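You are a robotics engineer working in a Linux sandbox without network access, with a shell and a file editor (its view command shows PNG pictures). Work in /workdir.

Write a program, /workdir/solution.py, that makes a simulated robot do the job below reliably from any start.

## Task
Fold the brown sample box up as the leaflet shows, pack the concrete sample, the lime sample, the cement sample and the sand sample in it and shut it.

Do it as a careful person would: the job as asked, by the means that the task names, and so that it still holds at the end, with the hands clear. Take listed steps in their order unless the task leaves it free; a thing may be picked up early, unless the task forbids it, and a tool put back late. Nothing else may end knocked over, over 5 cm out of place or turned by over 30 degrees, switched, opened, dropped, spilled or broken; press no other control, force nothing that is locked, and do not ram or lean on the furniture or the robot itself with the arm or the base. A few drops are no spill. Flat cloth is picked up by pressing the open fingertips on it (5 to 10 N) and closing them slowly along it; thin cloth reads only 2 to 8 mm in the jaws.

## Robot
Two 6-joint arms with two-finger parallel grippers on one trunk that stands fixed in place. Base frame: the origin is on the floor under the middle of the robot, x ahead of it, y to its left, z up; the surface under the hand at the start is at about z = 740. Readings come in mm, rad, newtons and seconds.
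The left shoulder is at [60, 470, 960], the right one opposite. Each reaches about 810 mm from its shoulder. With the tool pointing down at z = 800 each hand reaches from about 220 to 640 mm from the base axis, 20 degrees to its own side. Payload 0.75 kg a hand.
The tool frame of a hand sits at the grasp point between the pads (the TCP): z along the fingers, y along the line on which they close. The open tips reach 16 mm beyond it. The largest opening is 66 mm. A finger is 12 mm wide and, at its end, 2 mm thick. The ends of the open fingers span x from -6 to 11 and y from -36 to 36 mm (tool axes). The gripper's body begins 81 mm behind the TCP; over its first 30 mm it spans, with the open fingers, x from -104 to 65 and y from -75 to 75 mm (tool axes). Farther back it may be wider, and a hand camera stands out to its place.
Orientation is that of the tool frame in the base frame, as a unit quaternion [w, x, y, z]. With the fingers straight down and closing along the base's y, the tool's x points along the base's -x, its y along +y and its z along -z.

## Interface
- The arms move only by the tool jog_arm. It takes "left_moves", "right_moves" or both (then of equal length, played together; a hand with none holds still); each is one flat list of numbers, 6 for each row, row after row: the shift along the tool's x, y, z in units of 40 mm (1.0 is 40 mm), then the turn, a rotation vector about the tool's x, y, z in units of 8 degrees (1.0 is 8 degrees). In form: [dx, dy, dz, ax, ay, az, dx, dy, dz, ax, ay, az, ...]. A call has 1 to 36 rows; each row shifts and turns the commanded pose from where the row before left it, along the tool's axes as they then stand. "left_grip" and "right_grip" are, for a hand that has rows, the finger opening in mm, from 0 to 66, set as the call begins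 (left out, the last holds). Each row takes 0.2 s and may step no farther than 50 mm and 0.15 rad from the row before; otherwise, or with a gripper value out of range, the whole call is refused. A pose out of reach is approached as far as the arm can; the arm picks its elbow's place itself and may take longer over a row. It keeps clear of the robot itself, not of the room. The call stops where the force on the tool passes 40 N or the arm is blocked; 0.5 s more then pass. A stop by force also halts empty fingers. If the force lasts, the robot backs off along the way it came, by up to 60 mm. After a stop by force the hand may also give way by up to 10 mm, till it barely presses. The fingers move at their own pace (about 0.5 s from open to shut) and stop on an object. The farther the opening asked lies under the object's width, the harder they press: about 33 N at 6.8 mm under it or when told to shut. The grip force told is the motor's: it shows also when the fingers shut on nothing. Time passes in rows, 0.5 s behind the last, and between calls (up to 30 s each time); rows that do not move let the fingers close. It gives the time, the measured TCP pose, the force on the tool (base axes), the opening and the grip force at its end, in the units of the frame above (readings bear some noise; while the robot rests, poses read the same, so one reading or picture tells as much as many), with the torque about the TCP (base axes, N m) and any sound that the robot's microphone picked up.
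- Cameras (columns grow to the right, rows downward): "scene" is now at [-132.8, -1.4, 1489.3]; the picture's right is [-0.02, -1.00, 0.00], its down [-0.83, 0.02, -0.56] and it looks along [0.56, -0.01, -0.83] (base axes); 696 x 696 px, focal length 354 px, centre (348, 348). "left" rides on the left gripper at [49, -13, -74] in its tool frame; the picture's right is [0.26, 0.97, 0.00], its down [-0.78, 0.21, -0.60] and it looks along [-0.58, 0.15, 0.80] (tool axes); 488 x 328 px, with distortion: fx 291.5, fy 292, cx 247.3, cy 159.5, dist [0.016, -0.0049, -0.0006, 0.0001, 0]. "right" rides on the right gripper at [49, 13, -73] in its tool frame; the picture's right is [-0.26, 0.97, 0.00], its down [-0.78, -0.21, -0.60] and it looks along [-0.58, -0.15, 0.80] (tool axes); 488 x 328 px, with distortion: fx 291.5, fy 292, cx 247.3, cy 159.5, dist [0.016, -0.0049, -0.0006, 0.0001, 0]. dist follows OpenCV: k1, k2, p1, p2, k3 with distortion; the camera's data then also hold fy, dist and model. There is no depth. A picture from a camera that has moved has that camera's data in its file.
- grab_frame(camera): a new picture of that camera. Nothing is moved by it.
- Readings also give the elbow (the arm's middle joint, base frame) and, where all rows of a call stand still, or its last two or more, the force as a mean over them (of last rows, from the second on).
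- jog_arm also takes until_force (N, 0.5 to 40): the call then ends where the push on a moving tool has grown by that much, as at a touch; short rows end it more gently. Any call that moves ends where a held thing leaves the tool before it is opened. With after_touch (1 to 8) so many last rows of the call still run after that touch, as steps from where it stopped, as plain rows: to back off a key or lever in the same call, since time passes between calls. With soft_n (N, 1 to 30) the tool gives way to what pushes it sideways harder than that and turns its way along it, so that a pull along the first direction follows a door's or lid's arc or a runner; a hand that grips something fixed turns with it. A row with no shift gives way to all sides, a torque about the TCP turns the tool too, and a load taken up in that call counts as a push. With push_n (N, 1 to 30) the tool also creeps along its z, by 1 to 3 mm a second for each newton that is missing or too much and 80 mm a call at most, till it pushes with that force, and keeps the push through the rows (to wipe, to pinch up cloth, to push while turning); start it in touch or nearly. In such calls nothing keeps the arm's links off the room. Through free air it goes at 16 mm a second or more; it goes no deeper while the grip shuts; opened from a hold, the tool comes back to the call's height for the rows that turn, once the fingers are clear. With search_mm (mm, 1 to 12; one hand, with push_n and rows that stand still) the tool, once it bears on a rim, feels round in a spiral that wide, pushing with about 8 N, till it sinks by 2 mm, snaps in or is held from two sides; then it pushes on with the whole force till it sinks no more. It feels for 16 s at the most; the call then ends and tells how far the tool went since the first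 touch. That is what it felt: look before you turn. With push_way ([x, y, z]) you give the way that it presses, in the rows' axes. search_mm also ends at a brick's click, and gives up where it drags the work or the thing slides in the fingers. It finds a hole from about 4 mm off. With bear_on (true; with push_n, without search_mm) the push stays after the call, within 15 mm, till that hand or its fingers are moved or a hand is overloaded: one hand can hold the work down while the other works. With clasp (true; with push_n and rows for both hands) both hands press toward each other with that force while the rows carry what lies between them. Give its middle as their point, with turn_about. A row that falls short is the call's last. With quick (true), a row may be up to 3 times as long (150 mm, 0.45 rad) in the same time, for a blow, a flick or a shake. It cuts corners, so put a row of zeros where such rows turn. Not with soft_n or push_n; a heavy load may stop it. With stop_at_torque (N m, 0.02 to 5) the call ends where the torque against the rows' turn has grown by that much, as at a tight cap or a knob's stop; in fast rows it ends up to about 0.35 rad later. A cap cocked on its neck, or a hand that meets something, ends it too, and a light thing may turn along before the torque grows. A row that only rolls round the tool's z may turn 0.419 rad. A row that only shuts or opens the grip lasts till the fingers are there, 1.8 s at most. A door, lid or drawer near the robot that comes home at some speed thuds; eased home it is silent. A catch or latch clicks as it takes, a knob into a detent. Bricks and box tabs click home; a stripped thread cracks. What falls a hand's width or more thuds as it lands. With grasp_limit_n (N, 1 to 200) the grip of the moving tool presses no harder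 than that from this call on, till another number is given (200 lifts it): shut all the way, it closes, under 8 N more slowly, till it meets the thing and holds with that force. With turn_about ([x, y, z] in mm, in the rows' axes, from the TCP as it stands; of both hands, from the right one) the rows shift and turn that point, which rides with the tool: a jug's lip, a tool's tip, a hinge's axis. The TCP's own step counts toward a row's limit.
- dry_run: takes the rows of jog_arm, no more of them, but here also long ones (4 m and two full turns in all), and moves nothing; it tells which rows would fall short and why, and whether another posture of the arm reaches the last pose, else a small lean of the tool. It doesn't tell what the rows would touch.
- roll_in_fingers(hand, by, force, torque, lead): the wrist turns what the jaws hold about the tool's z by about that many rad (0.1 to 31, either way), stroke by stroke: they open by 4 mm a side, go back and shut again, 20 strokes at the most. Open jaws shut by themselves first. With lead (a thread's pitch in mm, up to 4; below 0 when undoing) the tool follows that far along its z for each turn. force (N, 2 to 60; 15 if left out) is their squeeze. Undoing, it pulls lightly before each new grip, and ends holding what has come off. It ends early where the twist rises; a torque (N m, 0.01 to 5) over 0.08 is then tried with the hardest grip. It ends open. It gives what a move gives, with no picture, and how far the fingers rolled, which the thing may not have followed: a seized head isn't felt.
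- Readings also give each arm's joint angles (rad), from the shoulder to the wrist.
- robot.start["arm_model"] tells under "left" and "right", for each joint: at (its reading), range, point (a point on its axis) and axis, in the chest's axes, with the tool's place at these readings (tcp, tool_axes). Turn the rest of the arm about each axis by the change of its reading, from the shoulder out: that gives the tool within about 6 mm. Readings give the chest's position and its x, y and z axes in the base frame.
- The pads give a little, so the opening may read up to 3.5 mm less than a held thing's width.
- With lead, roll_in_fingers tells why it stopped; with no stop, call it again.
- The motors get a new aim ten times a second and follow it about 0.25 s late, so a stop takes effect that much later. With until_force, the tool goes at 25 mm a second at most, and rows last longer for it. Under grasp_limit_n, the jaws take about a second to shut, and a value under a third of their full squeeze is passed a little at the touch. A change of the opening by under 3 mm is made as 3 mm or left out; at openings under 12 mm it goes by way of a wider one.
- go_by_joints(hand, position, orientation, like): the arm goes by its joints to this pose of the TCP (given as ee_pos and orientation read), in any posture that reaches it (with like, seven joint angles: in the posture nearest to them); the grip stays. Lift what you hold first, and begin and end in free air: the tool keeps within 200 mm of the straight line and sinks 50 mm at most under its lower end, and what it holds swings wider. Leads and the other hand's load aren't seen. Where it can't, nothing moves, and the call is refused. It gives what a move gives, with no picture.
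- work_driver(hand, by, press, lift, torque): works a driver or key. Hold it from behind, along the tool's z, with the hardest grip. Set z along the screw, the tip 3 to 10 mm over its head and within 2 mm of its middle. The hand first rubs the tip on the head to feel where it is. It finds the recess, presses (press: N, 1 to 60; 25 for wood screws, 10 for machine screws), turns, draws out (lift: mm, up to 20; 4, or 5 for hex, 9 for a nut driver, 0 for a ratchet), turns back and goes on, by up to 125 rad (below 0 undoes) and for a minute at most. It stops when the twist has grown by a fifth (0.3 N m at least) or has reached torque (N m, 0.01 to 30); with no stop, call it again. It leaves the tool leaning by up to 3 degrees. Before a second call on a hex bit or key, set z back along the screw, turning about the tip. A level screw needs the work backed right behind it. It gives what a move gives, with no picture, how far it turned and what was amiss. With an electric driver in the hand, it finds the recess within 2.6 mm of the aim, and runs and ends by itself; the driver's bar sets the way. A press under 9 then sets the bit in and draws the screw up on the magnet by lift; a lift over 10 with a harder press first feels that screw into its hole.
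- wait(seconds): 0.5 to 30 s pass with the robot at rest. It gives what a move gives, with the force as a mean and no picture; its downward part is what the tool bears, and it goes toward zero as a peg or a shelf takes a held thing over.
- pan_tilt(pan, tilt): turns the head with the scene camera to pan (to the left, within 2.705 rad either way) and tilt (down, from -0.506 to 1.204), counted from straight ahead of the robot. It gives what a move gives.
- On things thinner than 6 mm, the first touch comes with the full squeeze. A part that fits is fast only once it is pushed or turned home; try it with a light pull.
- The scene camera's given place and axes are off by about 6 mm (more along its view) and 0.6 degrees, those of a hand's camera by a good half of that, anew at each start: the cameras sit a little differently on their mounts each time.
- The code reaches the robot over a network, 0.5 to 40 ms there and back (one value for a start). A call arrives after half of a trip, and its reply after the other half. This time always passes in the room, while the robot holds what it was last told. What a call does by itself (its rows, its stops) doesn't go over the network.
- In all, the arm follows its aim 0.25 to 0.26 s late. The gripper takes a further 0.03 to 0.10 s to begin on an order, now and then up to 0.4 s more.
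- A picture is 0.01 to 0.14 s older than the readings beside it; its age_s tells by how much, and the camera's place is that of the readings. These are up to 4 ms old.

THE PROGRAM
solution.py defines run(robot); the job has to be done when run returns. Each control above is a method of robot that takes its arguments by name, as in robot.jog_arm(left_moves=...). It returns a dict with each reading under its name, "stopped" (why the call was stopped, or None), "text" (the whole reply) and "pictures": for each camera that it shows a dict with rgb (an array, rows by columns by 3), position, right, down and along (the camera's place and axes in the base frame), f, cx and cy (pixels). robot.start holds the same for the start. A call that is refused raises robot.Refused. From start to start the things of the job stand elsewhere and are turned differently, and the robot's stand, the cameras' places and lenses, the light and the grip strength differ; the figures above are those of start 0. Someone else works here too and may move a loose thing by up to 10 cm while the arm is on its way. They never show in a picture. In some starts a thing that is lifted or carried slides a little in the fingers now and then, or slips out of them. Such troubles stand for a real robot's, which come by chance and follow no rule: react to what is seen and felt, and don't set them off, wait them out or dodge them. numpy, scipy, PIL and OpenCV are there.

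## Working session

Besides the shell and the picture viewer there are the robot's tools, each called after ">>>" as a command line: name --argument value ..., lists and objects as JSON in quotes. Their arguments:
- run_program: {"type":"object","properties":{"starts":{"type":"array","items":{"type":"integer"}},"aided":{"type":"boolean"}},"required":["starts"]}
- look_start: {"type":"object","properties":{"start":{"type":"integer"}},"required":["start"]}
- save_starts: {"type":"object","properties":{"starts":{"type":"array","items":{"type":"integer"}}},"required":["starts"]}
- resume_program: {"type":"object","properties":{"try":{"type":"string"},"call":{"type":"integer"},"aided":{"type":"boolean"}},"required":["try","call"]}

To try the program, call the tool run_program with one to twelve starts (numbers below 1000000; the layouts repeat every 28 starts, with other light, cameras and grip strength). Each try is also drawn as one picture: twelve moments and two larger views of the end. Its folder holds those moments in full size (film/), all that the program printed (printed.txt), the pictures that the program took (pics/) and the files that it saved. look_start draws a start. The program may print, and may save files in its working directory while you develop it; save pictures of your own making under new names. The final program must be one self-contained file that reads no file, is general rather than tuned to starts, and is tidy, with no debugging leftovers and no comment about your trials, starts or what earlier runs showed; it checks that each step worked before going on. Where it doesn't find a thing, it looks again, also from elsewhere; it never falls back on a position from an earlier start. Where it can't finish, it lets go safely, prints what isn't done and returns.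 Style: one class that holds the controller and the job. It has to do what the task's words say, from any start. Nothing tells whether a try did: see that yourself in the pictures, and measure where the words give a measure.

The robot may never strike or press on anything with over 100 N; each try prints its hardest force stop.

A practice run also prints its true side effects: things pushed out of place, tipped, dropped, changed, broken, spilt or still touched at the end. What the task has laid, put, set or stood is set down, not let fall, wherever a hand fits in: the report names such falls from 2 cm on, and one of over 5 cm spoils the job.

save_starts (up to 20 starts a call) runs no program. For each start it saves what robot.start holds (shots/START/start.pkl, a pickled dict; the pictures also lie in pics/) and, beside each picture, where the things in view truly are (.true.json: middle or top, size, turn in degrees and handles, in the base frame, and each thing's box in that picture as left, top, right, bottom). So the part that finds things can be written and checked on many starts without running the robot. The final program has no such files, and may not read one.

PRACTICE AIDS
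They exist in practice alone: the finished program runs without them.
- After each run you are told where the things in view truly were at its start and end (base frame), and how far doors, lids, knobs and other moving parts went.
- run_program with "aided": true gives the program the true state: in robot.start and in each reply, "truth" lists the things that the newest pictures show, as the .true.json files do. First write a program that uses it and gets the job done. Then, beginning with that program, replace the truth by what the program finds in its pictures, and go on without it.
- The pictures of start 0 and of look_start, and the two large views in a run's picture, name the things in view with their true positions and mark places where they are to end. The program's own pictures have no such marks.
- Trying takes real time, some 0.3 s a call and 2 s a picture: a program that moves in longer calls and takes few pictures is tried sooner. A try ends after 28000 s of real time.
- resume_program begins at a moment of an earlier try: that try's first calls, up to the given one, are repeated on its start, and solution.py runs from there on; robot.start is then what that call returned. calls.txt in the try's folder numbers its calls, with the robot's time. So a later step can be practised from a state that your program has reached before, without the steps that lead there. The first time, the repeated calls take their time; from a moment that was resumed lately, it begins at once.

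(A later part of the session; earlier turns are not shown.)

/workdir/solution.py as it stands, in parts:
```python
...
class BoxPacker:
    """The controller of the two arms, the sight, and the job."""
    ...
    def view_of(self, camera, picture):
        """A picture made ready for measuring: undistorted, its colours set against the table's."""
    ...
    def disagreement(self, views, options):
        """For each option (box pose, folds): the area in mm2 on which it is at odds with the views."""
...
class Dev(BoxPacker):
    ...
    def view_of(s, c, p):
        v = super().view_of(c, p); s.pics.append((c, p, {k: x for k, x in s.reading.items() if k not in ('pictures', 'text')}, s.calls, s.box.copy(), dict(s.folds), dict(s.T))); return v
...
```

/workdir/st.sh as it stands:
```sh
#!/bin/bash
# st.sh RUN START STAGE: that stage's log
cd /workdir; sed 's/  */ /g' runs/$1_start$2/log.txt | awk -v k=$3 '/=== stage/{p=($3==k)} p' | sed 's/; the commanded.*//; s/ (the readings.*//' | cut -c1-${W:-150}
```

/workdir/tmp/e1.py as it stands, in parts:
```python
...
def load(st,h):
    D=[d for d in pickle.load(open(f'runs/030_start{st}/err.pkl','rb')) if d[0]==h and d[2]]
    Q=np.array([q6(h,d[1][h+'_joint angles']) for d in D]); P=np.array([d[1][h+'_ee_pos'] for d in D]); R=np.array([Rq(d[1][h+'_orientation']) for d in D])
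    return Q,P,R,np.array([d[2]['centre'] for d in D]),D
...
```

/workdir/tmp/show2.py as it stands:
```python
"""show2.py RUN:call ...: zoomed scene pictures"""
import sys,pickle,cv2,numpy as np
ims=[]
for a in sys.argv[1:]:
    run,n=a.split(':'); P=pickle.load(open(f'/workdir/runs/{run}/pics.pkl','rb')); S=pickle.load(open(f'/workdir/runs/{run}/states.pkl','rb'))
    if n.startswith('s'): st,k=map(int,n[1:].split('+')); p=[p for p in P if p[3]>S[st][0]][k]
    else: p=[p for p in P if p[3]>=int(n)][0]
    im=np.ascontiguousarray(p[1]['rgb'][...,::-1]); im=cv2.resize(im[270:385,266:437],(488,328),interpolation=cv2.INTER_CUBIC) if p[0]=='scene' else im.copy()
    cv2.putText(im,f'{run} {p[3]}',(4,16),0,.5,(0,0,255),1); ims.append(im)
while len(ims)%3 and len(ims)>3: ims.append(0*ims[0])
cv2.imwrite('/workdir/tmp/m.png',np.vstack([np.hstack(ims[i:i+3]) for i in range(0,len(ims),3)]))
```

```bash
cd /workdir && cat > tmp/expo.py <<'E'
import pickle,numpy as np,glob,cv2,sys
for d in sorted(glob.glob('runs/0[5-7]*_start*')):
    try: S=pickle.load(open(d+'/states.pkl','rb'))
    except Exception: continue
    if 1 not in S or 0 not in S: continue
    st=pickle.loads(S[1][1]); print(d[5:],{k:np.round(v).astype(int).tolist() for k,v in st['table_colour'].items()})
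E
python3 tmp/expo.py | awk '!s[$2$3$4$5]++'; python3 tmp/show2.py 070_start6:485 070_start6:486 070_start6:507; ./st.sh 070 6 7 | head -60
```

```text
054_start0 {'scene': [163, 163, 169], 'left': [204, 204, 214], 'right': [182, 191, 202]}
054_start1 {'scene': [138, 133, 129], 'left': [154, 149, 144], 'right': [180, 175, 173]}
054_start10 {'scene': [139, 141, 148], 'left': [130, 129, 133], 'right': [196, 199, 206]}
054_start13 {'scene': [146, 142, 148], 'left': [174, 176, 181], 'right': [181, 179, 186]}
054_start21 {'scene': [152, 149, 150], 'left': [175, 178, 181], 'right': [191, 183, 184]}
054_start23 {'scene': [157, 160, 171], 'left': [162, 165, 170], 'right': [202, 204, 214]}
054_start3 {'scene': [142, 141, 146], 'left': [151, 151, 161], 'right': [192, 183, 182]}
054_start5 {'scene': [126, 122, 123], 'left': [171, 171, 177], 'right': [197, 189, 187]}
055_start0 {'scene': [163, 162, 169], 'left': [204, 204, 214], 'right': [182, 191, 202]}
055_start1 {'scene': [139, 133, 129], 'left': [154, 149, 144], 'right': [180, 175, 173]}
058_start10 {'scene': [139, 141, 149], 'left': [130, 129, 133], 'right': [196, 200, 207]}
058_start2 {'scene': [138, 140, 143], 'left': [156, 159, 161], 'right': [175, 175, 176]}
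058_start21 {'scene': [153, 149, 150], 'left': [175, 178, 181], 'right': [191, 183, 184]}
058_start5 {'scene': [126, 123, 123], 'left': [171, 171, 177], 'right': [197, 189, 187]}
058_start7 {'scene': [130, 136, 142], 'left': [176, 176, 179], 'right': [175, 173, 171]}
065_start5 {'scene': [125, 122, 122], 'left': [171, 171, 177], 'right': [197, 189, 187]}
065_start7 {'scene': [130, 137, 143], 'left': [151, 152, 154], 'right': [175, 173, 171]}
066_start4 {'scene': [149, 147, 150], 'left': [179, 179, 184], 'right': [203, 202, 205]}
070_start11 {'scene': [125, 125, 117], 'left': [165, 157, 153], 'right': [177, 174, 173]}
070_start12 {'scene': [142, 146, 153], 'left': [167, 175, 179], 'right': [254, 255, 255]}
070_start14 {'scene': [129, 129, 129], 'left': [158, 158, 158], 'right': [197, 193, 193]}
070_start6 {'scene': [145, 142, 144], 'left': [162, 159, 162], 'right': [254, 254, 254]}
070_start8 {'scene': [166, 162, 156], 'left': [162, 159, 159], 'right': [160, 161, 160]}
070_start9 {'scene': [126, 127, 128], 'left': [175, 173, 174], 'right': [175, 173, 172]}
=== stage 7 after call 442
track ['scene'] 0.99 [395.8 65.6 182.2] 
[872] carry r(-164,306,77)e(4,-1,-10) 
[874] carry r(-192,289,42)e(6,1,-11) 
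[877] carry r(-209,283,21)e(-2,0,2) 
[880] carry r(-210,282,20)e(-3,-2,1)w46 
[881] carry r(-206,284,55)e(1,1,-7)w46 
[883] carry r(-149,364,46)e(6,2,-16)w46 
[886] carry r(-157,361,37)e(-1,-1,4)w46 
[888] carry r(-156,361,21)e(0,0,2)w46F(0,0,4) 
[890] carry r(-155,362,19)e(1,0,0)w56F(2,1,2) 
[892] carry r(-155,362,79)e(0,1,-1)w56 
track ['scene'] 1.00 [395.7 65.5 182.2] 
track ['scene'] 1.00 [397.4 65.7 181.8] 
[906] bear_down l(34,164,1)e(-2,-2,-2)w0F(1,1,22) 
track ['scene'] 0.99 [399.4 66. 181.3] 
[915] swing_edge r(-130,185,-1)e(-1,2,0)F(4,2,5) 
[916] swing_edge r(-120,184,2)e(3,1,3)F(-24,-3,-4) l(34,165,1)e(-2,-2,-2)w0F(11,-1,24) W-=5 
[919] swing_edge r(-104,183,30)e(9,0,5)F(-16,-1,5) W-=61 
[920] raise_panel r(-132,184,45)e(0,1,5) l(34,165,2)e(-2,-2,-1)w0F(1,1,19) box(398,64,-179.0,t0) W-=27 
track ['right', 'scene'] 0.99 [399.5 65.7 181.6] 
track ['right', 'scene'] 0.94 [399.3 65.8 181.7] ('wing', -1)=90 
[938] swing_edge r(-108,184,18)e(0,1,-1) 
[940] swing_edge r(-92,182,9)e(8,-1,-10)F(-11,-7,-4) l(34,164,1)e(-3,-2,-2)w0F(6,-1,21) 
[941] swing_edge r(-78,168,11)e(22,-15,-8)F(-9,-7,-4) 
[942] lead r(-91,179,25)e(4,-4,1)F(0,0,-3) 
[942] lead r(-85,178,28)e(4,-5,3)F(4,2,0) 
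[944] lead r(-78,182,24)e(5,-1,0)F(6,4,1) 
[944] lead r(-76,186,19)e(1,3,-4)F(7,3,2) 
[945] lead r(-73,189,15)e(-2,6,-5)F(7,4,2) 
[946] lead r(-71,192,9)e(-3,9,-6)F(-1,-2,2) 
[947] lead r(-73,193,2)e(-9,10,-7)F(-9,-7,-1) box(399,64,-179.0,t0) 
[948] lead r(-67,193,3)e(-3,10,-5)F(-5,-3,-4) 
[949] raise_panel r(-67,193,1)e(-4,10,-4)F(-1,-1,8) 
wait2 
[956] raise_panel r(-116,187,73)e(5,4,-17) l(33,164,2)e(-4,-3,-1)w0F(3,-1,21) W-=23 
[958] lift_off l(38,157,7)e(4,-7,-21)w0 box(395,68,-178.0,t0) 
track ['scene'] 0.89 [395.9 70.3 182.4] 
track ['scene', 'right'] 0.85 [397.1 70.3 182.3] 
track ['scene', 'right'] 0.94 [397.2 70.2 182.3] ('wing', -1)=75 
TROUBLE check_fold < fold_wing RuntimeError('the card has sprung back too far')
track ['scene'] 0.99 [395.8 70.4 182.5] 
track ['scene'] 0.99 [395.7 70.4 182.5] 
track ['scene'] 0.99 [395.4 70.4 182.4] ('wing', -1)=66 
track ['scene'] 1.00 [395.4 70.4 182.3] 
track ['scene'] 0.99 [395.4 70.3 182.3] 
track ['scene'] 1.02 [395. 70.3 182.4] 
[984] bear_down l(32,164,2)e(-2,-2,-1)w0F(-1,3,20) box(395,69,-178.0,t0) 
track ['scene'] 1.00 [396.5 70.9 182. ] 
[993] swing_edge r(-111,182,24)e(-2,-1,4) 
[994] swing_edge r(-94,182,14)e(6,-1,-5)F(-3,-3,-4) l(33,165,1)e(-2,-2,-2)w0F(3,0,21) 
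[995] swing_edge r(-79,167,16)e(21,-16,-3)F(-4,-3,-4) 
[996] lead r(-93,177,31)e(2,-6,8)F(6,4,0) 
[997] lead r(-86,180,27)e(3,-3,2)F(7,5,2) 
[998] lead r(-76,182,19)e(7,-1,-6)F(9,4,2) 
[999] lead r(-75,186,18)e(2,3,-5)F(9,5,1) 
[1000] lead r(-76,191,16)e(-4,8,-4)F(9,5,2) 
[1001] lead r(-72,191,10)e(-4,8,-5)F(0,-1,2) 
[1002] lead r(-72,192,3)e(-8,9,-6)F(-9,-7,0) 
[1003] lead r(-68,194,3)e(-4,11,-5)F(-6,-4,-4) 
```

View /workdir/tmp/m.png

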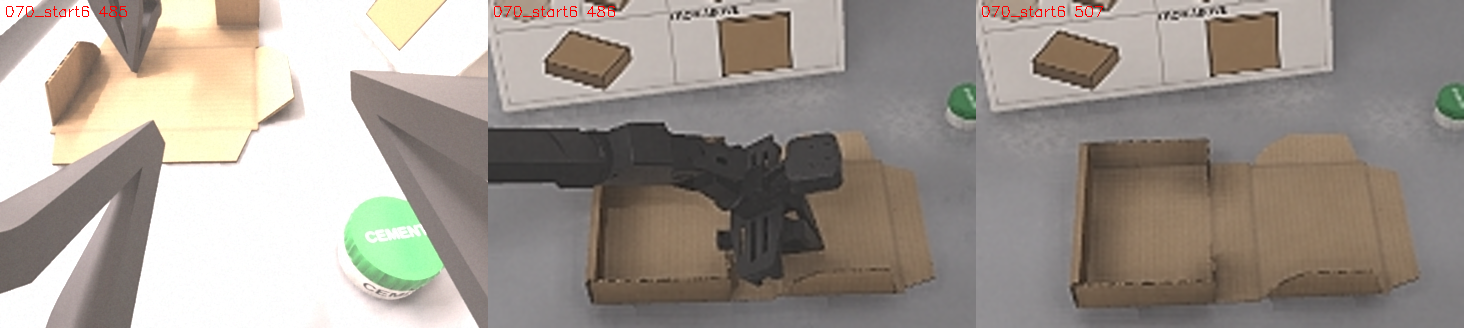

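```bash
cd /workdir && cat > tmp/px.py <<'E'
import pickle,cv2,numpy as np,sys,time
G={}; exec(open('/workdir/solution.py').read(),G); globals().update({k:v for k,v in G.items() if not k.startswith('__')})
run='070_start6'
S=pickle.load(open(f'runs/{run}/states.pkl','rb')); P=pickle.load(open(f'runs/{run}/pics.pkl','rb'))
s=BoxPacker.__new__(BoxPacker); s.__dict__.update(pickle.loads(S[7][1]))
c,p,r,n,box,folds,T=[p for p in P if p[3]>=485][0]
im=p['rgb']
for x,y in ((275,85),(200,110),(200,60),(70,80),(235,12),(330,120),(295,115),(400,20)): print((x,y),im[y-2:y+3,x-2:x+3].mean((0,1)).round())
s.reading=r; s.box=box; s.folds=dict(folds); v=s.view_of(c,p)
c2,p2,r2,*_=[p for p in P if p[3]>=486][0]; s.reading=r2; v2=s.view_of(c2,p2)
name=('wing',-1); angles=np.arange(0,121,12)
for w in (v,v2): print(s.disagreement([w],[(s.box,{**s.folds,name:a}) for a in angles]).round())
out=[np.uint8(np.clip(np.nan_to_num(w['card'],nan=.25)*200,0,255)) for w in (v,v2)]
cv2.imwrite('tmp/m.png',np.hstack([out[0],cv2.resize(out[1][270:385,266:437],(488,328))]))
E
python3 tmp/px.py
```

```text
(275, 85) [254. 255. 239.]
(200, 110) [255. 246. 198.]
(200, 60) [253. 206. 164.]
(70, 80) [163. 129. 104.]
(235, 12) [175. 136. 109.]
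(330, 120) [254. 254. 254.]
(295, 115) [216. 198. 192.]
(400, 20) [254. 247. 190.]
[25800. 26041. 26171. 26063. 25406. 24508. 23574. 22859. 22977. 22998. 22998.]
[8625. 8488. 8470. 8476. 8479. 8482. 8487. 8600. 8709. 8889. 9069.]
```

View /workdir/tmp/m.png

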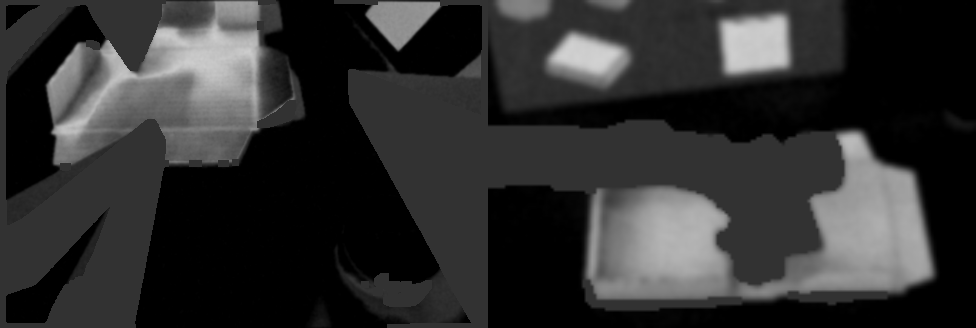

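```bash
cd /workdir && ls shots | tr '\n' ' '; python3 - <<'E'
import cv2,numpy as np,glob,os
for n in sorted(int(x) for x in os.listdir('shots')):
    o=[]
    for c in ('scene','left','right'):
        im=cv2.imread(f'shots/{n}/pics/000_{c}.png'); o.append(f'{c} mean {im.mean():.0f} med {np.median(im):.0f} sat {(im.min(2)>250).mean():.2f}')
    print(n,' | '.join(o))
E
./st.sh 070 9 5 | head -50
```

```text
0 1 10 11 12 13 14 15 16 17 18 19 2 20 21 22 23 24 25 26 27 3 4 5 6 7 8 9 0 scene mean 133 med 127 sat 0.00 | left mean 160 med 180 sat 0.04 | right mean 154 med 173 sat 0.00
1 scene mean 113 med 113 sat 0.00 | left mean 120 med 135 sat 0.00 | right mean 114 med 123 sat 0.00
2 scene mean 129 med 143 sat 0.00 | left mean 127 med 144 sat 0.00 | right mean 139 med 156 sat 0.00
3 scene mean 134 med 142 sat 0.00 | left mean 142 med 161 sat 0.00 | right mean 139 med 156 sat 0.00
4 scene mean 130 med 140 sat 0.00 | left mean 140 med 163 sat 0.00 | right mean 145 med 161 sat 0.00
5 scene mean 105 med 102 sat 0.00 | left mean 143 med 163 sat 0.00 | right mean 160 med 179 sat 0.00
6 scene mean 127 med 137 sat 0.00 | left mean 130 med 149 sat 0.00 | right mean 221 med 254 sat 0.69
7 scene mean 121 med 115 sat 0.00 | left mean 123 med 140 sat 0.00 | right mean 126 med 138 sat 0.00
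8 scene mean 152 med 166 sat 0.01 | left mean 128 med 146 sat 0.00 | right mean 138 med 154 sat 0.00
9 scene mean 112 med 107 sat 0.00 | left mean 144 med 165 sat 0.00 | right mean 157 med 171 sat 0.00
10 scene mean 131 med 144 sat 0.00 | left mean 124 med 141 sat 0.00 | right mean 161 med 183 sat 0.03
11 scene mean 115 med 121 sat 0.00 | left mean 133 med 146 sat 0.00 | right mean 148 med 165 sat 0.00
12 scene mean 126 med 137 sat 0.00 | left mean 130 med 151 sat 0.00 | right mean 202 med 231 sat 0.13
13 scene mean 127 med 133 sat 0.00 | left mean 142 med 159 sat 0.00 | right mean 130 med 145 sat 0.00
14 scene mean 107 med 110 sat 0.00 | left mean 120 med 136 sat 0.00 | right mean 153 med 171 sat 0.00
15 scene mean 123 med 130 sat 0.00 | left mean 142 med 165 sat 0.00 | right mean 158 med 174 sat 0.00
16 scene mean 127 med 130 sat 0.00 | left mean 130 med 150 sat 0.00 | right mean 161 med 174 sat 0.03
17 scene mean 129 med 136 sat 0.01 | left mean 131 med 151 sat 0.00 | right mean 143 med 158 sat 0.00
18 scene mean 120 med 118 sat 0.00 | left mean 121 med 141 sat 0.00 | right mean 147 med 164 sat 0.00
19 scene mean 123 med 129 sat 0.00 | left mean 140 med 157 sat 0.00 | right mean 162 med 181 sat 0.01
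20 scene mean 134 med 147 sat 0.00 | left mean 140 med 163 sat 0.00 | right mean 153 med 173 sat 0.00
21 scene mean 145 med 156 sat 0.00 | left mean 143 med 161 sat 0.00 | right mean 127 med 140 sat 0.00
22 scene mean 125 med 132 sat 0.00 | left mean 133 med 153 sat 0.00 | right mean 149 med 166 sat 0.00
23 scene mean 149 med 161 sat 0.01 | left mean 119 med 135 sat 0.00 | right mean 147 med 164 sat 0.00
24 scene mean 138 med 150 sat 0.00 | left mean 134 med 153 sat 0.00 | right mean 143 med 160 sat 0.00
25 scene mean 111 med 113 sat 0.00 | left mean 128 med 146 sat 0.00 | right mean 148 med 165 sat 0.00
26 scene mean 133 med 141 sat 0.00 | left mean 174 med 198 sat 0.00 | right mean 138 med 156 sat 0.00
27 scene mean 126 med 125 sat 0.00 | left mean 154 med 174 sat 0.01 | right mean 151 med 165 sat 0.00
=== stage 5 after call 357
[714] lift_off r(-2,-49,26)e(-3,1,-2)w0 box(408,-63,0.0,t0) 
track ['scene'] 0.99 [407.8 -62.2 0.2] 
track ['scene'] 1.01 [407.7 -62.1 0.2] 
[729] bear_down l(4,55,6)e(4,0,3)w0F(-2,1,29) 
track ['scene'] 0.99 [408. -62.7 0.1] 
[736] crease_wall_top r(1,-165,0)e(1,2,1)F(-1,0,6) 
[738] crease_wall_top r(-2,-159,0)e(-2,3,1)F(-7,-17,2) l(4,56,6)e(4,1,3)w0F(-4,9,29) 
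[742] crease_wall_top r(-9,-131,39)e(-9,20,3)F(2,-2,-6) box(409,-63,0.0,t0) iw=10 wt=12 fw=29 
[745] crease_wall_top r(-4,-122,43)e(-4,8,3)F(-7,-7,1) l(4,55,6)e(4,0,3)w0F(-1,2,28) iw=9 wt=11 fw=37 
[746] lead r(-1,-123,43)e(-1,2,1)F(-7,-6,1) iw=8 wt=9 fw=38 
[747] lead r(2,-118,43)e(2,-1,0)F(-6,-7,1) fw=42 
[748] lead r(2,-112,44)e(2,-1,1)F(-5,-7,1) iw=7 wt=8 fw=47 
[748] lead r(1,-110,43)e(1,0,0)F(-5,-7,2) fw=48 
[750] crease_wall_top r(-1,-148,79)e(-1,2,-1) l(4,56,6)e(4,1,3)w0F(-6,4,28) iw=1 wt=1 fw=20 
track ['scene'] 1.01 [407.9 -62.3 -0.2] front wall=21 wall top=1 
track ['scene'] 1.01 [408.3 -62.3 -0. ] front wall=14 wall top=13 
track ['scene'] 1.00 [408.5 -62.2 0. ] front wall=10 wall top=21 
[756] crease_wall_top r(-2,-166,-1)e(-2,1,0)F(-1,-1,16) 
[757] crease_wall_top r(-10,-141,1)e(-10,22,2)F(-4,-4,3) l(4,56,5)e(5,1,2)w0F(0,4,30) 
[762] crease_wall_top r(-10,-130,30)e(-10,21,0)F(-1,-1,-5) iw=3 wt=3 fw=35 
[764] crease_wall_top r(-4,-121,35)e(-4,9,2)F(-5,-6,1) l(4,56,6)e(5,0,3)w0F(-4,0,26) iw=4 wt=5 fw=42 
[765] lead r(-2,-122,35)e(-2,3,0)F(-5,-6,0) 
[766] lead r(2,-119,36)e(2,-2,0)F(-5,-6,2) fw=44 
[767] lead r(2,-112,37)e(2,-1,1)F(-5,-6,1) iw=5 wt=6 fw=47 
[768] lead r(1,-109,36)e(1,1,0)F(2,-1,3) fw=48 
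[770] crease_wall_top r(-1,-149,72)e(-1,1,-1) l(4,55,6)e(5,0,3)w0F(-3,2,28) iw=1 wt=1 fw=22 
track ['scene'] 0.99 [408.3 -62.4 -0.1] front wall=22 wall top=1 
track ['scene'] 0.99 [408.7 -62.4 0. ] front wall=15 wall top=13 
track ['scene'] 0.99 [408.9 -62.3 0. ] front wall=11 wall top=23 
[775] crease_wall_top r(4,-164,0)e(4,4,1)F(0,-1,5) 
[777] crease_wall_top r(-12,-131,4)e(-12,31,5)F(-4,-8,5) l(3,55,6)e(4,0,3)w0F(-1,7,26) fw=28 
[781] crease_wall_top r(-17,-118,31)e(-17,33,1)F(-1,0,-6) wt=4 iw=4 fw=42 
[783] crease_wall_top r(-5,-118,35)e(-5,12,2)F(-5,-5,1) l(4,55,6)e(5,0,3)w0F(-1,-1,25) fw=44 
[784] lead r(-2,-122,35)e(-2,3,0)F(-6,-5,1) fw=42 
[785] lead r(3,-120,35)e(3,-3,-1)F(-6,-6,2) fw=44 
[786] lead r(3,-112,37)e(3,-1,1)F(-5,-7,2) iw=5 wt=6 fw=47 
[787] lead r(2,-110,36)e(2,0,0)F(2,-1,3) fw=48 
[789] crease_wall_top r(-1,-149,70)e(-1,1,-3) l(5,55,6)e(5,0,3)w0F(-1,-1,27) iw=1 wt=1 fw=23 
track ['scene'] 1.01 [408.3 -62.6 -0.1] front wall=23 wall top=1 
track ['scene'] 1.01 [408.8 -62.5 -0. ] front wall=15 wall top=13 
track ['scene'] 1.00 [408.9 -62.5 0. ] front wall=11 wall top=23 
TROUBLE fold_front RuntimeError('the finger slips off the edge of the card')
[791] let_go l(4,53,10)e(0,-1,-3)w0 box(410,-62,0.0,t0) 
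[793] let_go l(5,84,121)e(2,2,-9)w0 box(409,-59,0.0,t0) 
[794] let_go r(-1,-116,84)e(-1,2,-1) 
[796] let_go r(-1,-127,130)e(-1,1,0) 
track ['scene'] 0.99 [408.6 -58.7 -0. ] 
track ['scene', 'right'] 0.99 [408.5 -58.7 -0. ] front wall=24 wall top=-1 
track ['scene', 'right'] 0.99 [408.6 -58.7 0. ] front wall=19 wall top=10 
```

```bash
cd /workdir && for n in 8 11 12; do echo "--- $n"; ./st.sh 070 $n 11 | cut -c1-170 | head -48; done
```

```text
--- 8
=== stage 11 after call 679
track ['scene'] 0.99 [ 402.7 8.5 -179.9] 
track ['scene'] 1.00 [ 402.8 9.4 -180.1] back wall=34 lid=18 
track ['scene'] 1.00 [ 403.6 9.3 -179.7] back wall=29 lid=24 
track ['scene'] 0.99 [ 404.6 9.2 -179.3] back wall=23 lid=31 
track ['scene'] 0.99 [ 402.9 9.3 -180. ] 
track ['scene'] 1.00 [ 403.8 9.4 -180.3] 
[1229] bear_down l(3,-67,45)e(1,-2,-1)w38F(3,-2,16) 
track ['scene'] 1.01 [ 404.8 9. -180.3] 
[1243] lay_lid_over r(7,26,80)e(7,-3,-4)F(4,7,6) bw=91 lid=54 
[1244] lead r(2,74,34)e(2,2,-4)F(4,6,2) lid=57 
[1245] lead r(-1,74,36)e(-1,2,-2)F(6,8,3) lid=62 
[1245] lead r(-2,74,38)e(-2,2,0)F(6,10,3) lid=67 
[1248] lay_lid_over l(1,-112,58)e(1,0,-2)w36 box(403,12,180.0,t0) lid=66 
[1249] tuck_flap l(0,-111,65)e(0,1,-1)w0 
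track ['scene'] 1.00 [ 404.4 13.7 -180.3] lid=66 flap=61 
[1250] tuck_flap l(0,-96,66)e(0,0,0)w0 
[1255] tuck_flap l(6,-44,51)e(6,11,4)w0F(5,-7,5) r(0,66,41)e(0,-6,3)F(1,6,3) box(403,20,-179.0,t0) fl=128 lid=63 
[1256] lead l(7,-51,45)e(7,4,-2)w0F(-2,1,1) box(402,21,-179.0,t0) fl=115 
[1257] tuck_flap r(2,65,43)e(2,-7,5)F(4,7,6) l(7,-57,42)e(7,0,-5)w0F(-4,2,-4) box(402,22,-180.0,t0) fl=109 lid=65 
[1258] tuck_flap r(1,65,42)e(1,-7,6)F(4,7,9) l(6,-60,41)e(6,-3,-6)w0F(-3,1,-3) fl=112 lid=71 
[1258] tuck_flap r(0,68,39)e(0,-4,6)F(5,8,15) l(6,-61,40)e(6,-4,-7)w0F(-4,0,0) lid=82 bw=88 
[1259] tuck_flap r(-2,68,45)e(-2,-4,14)F(10,14,25) l(4,-62,40)e(4,-5,-7)w0F(-4,-2,0) box(403,23,-180.0,t0) 
[1261] tuck_flap l(8,-72,48)e(8,-2,-11)w0 r(-3,68,45)e(-3,-4,14)F(7,6,23) fl=94 bw=88 
[1262] tuck_flap l(5,-98,85)e(5,-3,-10)w0 box(404,23,-180.0,t0) 
[1265] tuck_flap r(5,104,95)e(5,4,-15) box(397,15,180.0,t0) fl=91 lid=84 bw=86 
track ['scene'] 0.94 [ 399.4 16.5 -180.3] 
track ['scene'] 0.95 [ 398.8 16.7 -180.3] back wall=85 lid=92 
track ['scene'] 0.98 [ 396.8 16.7 -180.2] back wall=86 lid=84 
track ['scene'] 0.98 [ 397.4 17. -180.2] back wall=85 lid=85 
TROUBLE shut RuntimeError('the flap has not gone in')
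track ['scene'] 0.98 [ 396.1 16.7 -180.2] 
track ['scene'] 0.95 [ 397.7 16.7 -180.3] back wall=85 lid=92 
track ['scene'] 0.98 [ 394.9 16.6 -180.1] back wall=86 lid=82 
track ['scene'] 0.99 [ 395.6 16.9 -180.2] back wall=85 lid=84 
track ['scene'] 0.98 [ 395.5 16.9 -180.2] 
track ['scene'] 0.98 [ 395.5 17. -180.3] 
track ['scene'] 0.95 [ 397.5 16.9 -180.4] back wall=85 lid=92 
track ['scene'] 0.98 [ 395. 16.9 -180.3] back wall=85 lid=83 
track ['scene'] 0.98 [ 395.6 17.1 -180.4] back wall=85 lid=84 
track ['scene'] 1.00 [ 394.4 16.9 -180.2] 
[1277] lead r(1,71,37)e(1,-1,1)F(5,7,3) lid=78 bw=91 fl=69 
track ['scene'] 1.00 [ 397.4 25.3 -180.4] 
TROUBLE confirm_box < come_down < shut RuntimeError('the box has moved')
[1281] let_go r(6,52,44)e(2,3,-8) bw=86 lid=86 fl=52 
[1283] let_go r(7,66,115)e(4,3,-15) lid=58 fl=54 bw=68 
track ['scene'] 0.54 [ 392. 22.2 -180.2] box(397,19,180.0,t0) 
track ['scene'] 0.55 [ 390.9 22. -180.1] 
--- 11
=== stage 11 after call 685
track ['scene'] 0.94 [401.2 9.1 179.7] 
track ['scene'] 0.95 [401.1 9.7 179.7] back wall=32 lid=22 
track ['scene'] 0.93 [401.8 9.8 180.1] back wall=27 lid=27 
track ['scene'] 0.92 [402.6 9.8 180.5] back wall=22 lid=33 
track ['scene'] 0.95 [401.2 9.7 179.6] 
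track ['scene'] 0.93 [401.8 9.7 179.5] 
[1243] bear_down l(2,-68,43)e(2,-3,-3)w38F(1,0,14) 
track ['scene'] 0.95 [401.9 9.5 179.5] 
come_down box(402,11,180.0,t0) 
[1256] lay_lid_over r(6,25,81)e(6,-3,-3)F(4,4,5) bw=91 lid=52 
[1257] lead r(4,73,34)e(4,1,-4)F(6,6,3) lid=55 
[1257] lead r(1,73,37)e(1,1,-1)F(7,6,3) lid=62 
[1258] lead r(-1,73,39)e(-1,1,1)F(8,8,3) lid=66 
[1260] lay_lid_over l(1,-113,60)e(1,-1,0)w36 
[1262] tuck_flap l(1,-113,66)e(1,-1,0)w0 box(402,12,180.0,t0) 
track ['scene'] 1.00 [403. 10.7 179.7] lid=68 flap=61 
[1263] tuck_flap l(1,-97,67)e(1,-1,1)w0 
[1268] tuck_flap l(3,-46,51)e(3,9,4)w0F(4,-7,3) r(-1,69,40)e(-1,-3,2)F(2,5,3) box(403,16,-180.0,t0) fl=117 lid=64 
[1269] lead l(5,-50,47)e(5,5,0)w0F(-1,-1,2) box(402,16,-180.0,t0) fl=111 
[1270] tuck_flap r(0,67,41)e(0,-5,3)F(7,9,4) l(4,-56,44)e(4,1,-3)w0F(-4,1,-3) box(402,17,-180.0,t0) fl=105 lid=66 
[1270] tuck_flap r(-2,66,43)e(-2,-6,7)F(4,8,10) l(3,-58,43)e(3,-1,-4)w0F(-3,1,-3) box(404,20,180.0,t0) fl=108 lid=70 
[1271] tuck_flap r(-1,68,39)e(-1,-4,5)F(5,8,11) l(4,-59,43)e(4,-2,-4)w0F(-2,-2,-2) box(404,19,180.0,t0) fl=113 lid=81 
[1272] tuck_flap r(-2,67,44)e(-2,-5,13)F(8,12,21) l(3,-60,43)e(3,-3,-4)w0F(0,-5,-2) lid=79 
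[1274] tuck_flap l(7,-72,48)e(7,-2,-11)w0 r(-2,73,31)e(-2,1,0)F(2,-1,11) box(403,18,-180.0,t0) lid=96 fl=84 
[1275] tuck_flap l(6,-98,84)e(6,-3,-11)w0 
[1277] tuck_flap r(7,103,96)e(7,3,-14) box(397,13,180.0,t0) 
track ['scene'] 0.99 [391.7 12.2 179.5] 
track ['scene'] 0.92 [390.2 12. 179.6] back wall=87 lid=92 
track ['scene'] 0.92 [390.1 11.9 179.6] back wall=87 lid=88 
track ['scene'] 0.91 [390.4 12.1 179.6] back wall=86 lid=90 
track ['scene'] 1.00 [394.4 11.7 179.4] 
TROUBLE confirm_box < come_down < press_lid < shut RuntimeError('the box has moved')
track ['scene'] 0.99 [391.9 11.9 179.6] 
track ['scene'] 0.99 [391.9 12.1 179.6] back wall=87 lid=92 
track ['scene'] 0.97 [395.2 12. 179.6] back wall=87 lid=89 
track ['scene'] 0.99 [391.8 12.2 179.6] back wall=86 lid=90 
track ['scene'] 0.99 [391.9 12.1 179.6] 
track ['scene'] 0.99 [391.6 12. 179.6] 
track ['scene'] 0.99 [391.5 12. 179.6] back wall=87 lid=92 
track ['scene'] 0.96 [391.2 11.9 179.7] back wall=87 lid=88 
track ['scene'] 0.99 [391.5 12.1 179.6] back wall=86 lid=90 
track ['scene'] 0.98 [395. 12. 179.3] 
[1298] lead l(1,-45,62)e(1,1,2)w50 
[1298] lead l(-1,-44,54)e(-1,2,0)w50 
[1299] lead l(0,-47,49)e(0,-1,0)w50 
[1300] lead l(0,-48,45)e(0,-2,-1)w50 
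[1300] lead l(-1,-44,46)e(-1,2,1)w50 
--- 12
=== stage 11 after call 668
track ['scene'] 0.95 [ 401.2 8.6 -180.2] 
track ['scene'] 0.98 [ 401.2 9.4 -180.2] back wall=34 lid=17 
track ['scene'] 0.96 [ 401.8 9.4 -180.1] back wall=31 lid=21 
track ['scene'] 0.94 [ 402.5 9.4 -179.8] back wall=27 lid=26 
track ['scene'] 0.97 [ 401.2 9.4 -180.2] 
track ['scene'] 1.01 [ 401.9 9.4 -180.4] 
[1222] bear_down l(1,-67,45)e(0,-2,-1)w38F(1,0,15) 
track ['scene'] 0.99 [ 401.9 9.5 -180.3] 
[1236] lay_lid_over r(5,25,85)e(5,-4,1)F(6,4,6) lid=48 bw=91 
[1237] lead r(3,72,36)e(3,0,-2)F(6,6,4) lid=53 
[1237] lead r(1,72,37)e(1,0,-1)F(6,5,4) lid=60 
[1238] lead r(-1,72,37)e(-1,0,-1)F(6,8,3) lid=65 
[1240] lay_lid_over l(0,-114,60)e(0,-2,0)w36 box(398,9,180.0,t0) 
[1242] tuck_flap l(-1,-113,65)e(-1,-1,-1)w0 
track ['scene'] 1.00 [ 403. 9.9 -180.2] lid=67 flap=62 
[1242] tuck_flap l(-1,-98,65)e(-1,-2,-1)w0 
[1248] tuck_flap l(3,-48,50)e(3,7,3)w0F(4,-7,1) r(0,69,38)e(0,-3,0)F(2,5,3) box(399,12,-180.0,t0) fl=113 
[1249] lead l(5,-50,49)e(5,5,2)w0F(4,-5,1) box(398,12,-180.0,t0) fl=111 
[1249] tuck_flap r(1,67,40)e(1,-5,2)F(5,7,3) l(4,-55,46)e(4,2,-1)w0F(-5,2,-2) fl=103 lid=67 
[1250] tuck_flap r(-1,67,45)e(-1,-5,9)F(6,10,10) l(3,-58,45)e(3,-1,-2)w0F(-3,0,-4) box(399,15,-180.0,t0) lid=68 
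[1251] tuck_flap r(0,66,39)e(0,-6,5)F(6,9,13) l(3,-59,45)e(3,-2,-2)w0F(-2,-2,1) fl=110 lid=79 
[1252] tuck_flap r(-1,67,44)e(-1,-5,13)F(9,15,23) l(3,-59,45)e(3,-2,-2)w0F(-2,-1,0) 
[1254] tuck_flap l(7,-71,48)e(7,-1,-11)w0 r(-3,67,45)e(-3,-5,14)F(10,9,24) box(400,15,-180.0,t0) fl=96 
[1255] tuck_flap l(6,-98,83)e(6,-3,-12)w0 
[1257] tuck_flap r(3,104,96)e(3,4,-14) box(397,11,-180.0,t0) fl=91 lid=84 
track ['scene'] 0.91 [ 405. 12.4 -179.6] 
track ['scene'] 0.91 [ 404.7 12.5 -179.5] back wall=86 lid=92 
track ['scene'] 1.00 [ 402. 12.4 -179.5] back wall=86 lid=84 
track ['scene'] 1.00 [ 402.4 12.5 -179.5] back wall=86 lid=84 
TROUBLE shut RuntimeError('the flap has not gone in')
track ['scene'] 1.00 [ 401.8 12.4 -179.5] 
track ['scene'] 1.00 [ 401.6 12.4 -179.5] back wall=86 lid=83 
track ['scene'] 0.91 [ 403.9 12.5 -179.5] back wall=86 lid=92 
track ['scene'] 1.00 [ 401.9 12.5 -179.6] back wall=86 lid=84 
track ['scene'] 1.00 [ 401.6 12.4 -179.5] 
track ['scene'] 1.00 [ 401.6 12.4 -179.5] 
track ['scene'] 1.00 [ 401.6 12.4 -179.5] back wall=86 lid=83 
track ['scene'] 0.90 [ 403.5 12.5 -179.5] back wall=86 lid=92 
track ['scene'] 1.00 [ 401.7 12.6 -179.5] back wall=86 lid=84 
travel bw=86 
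track ['scene'] 1.00 [ 401.6 12.3 -179.5] 
[1270] lead r(1,70,37)e(1,-2,2)F(6,8,5) box(398,15,-180.0,t0) lid=82 
track ['scene'] 1.00 [ 402.5 16.4 -179.5] 
TROUBLE confirm_box < come_down < shut RuntimeError('the box has moved')
[1274] let_go r(3,46,43)e(2,2,-8) lid=86 
[1276] let_go r(3,61,115)e(1,4,-15) 
track ['scene'] 1.00 [ 399.9 16.1 -179.3] 
```

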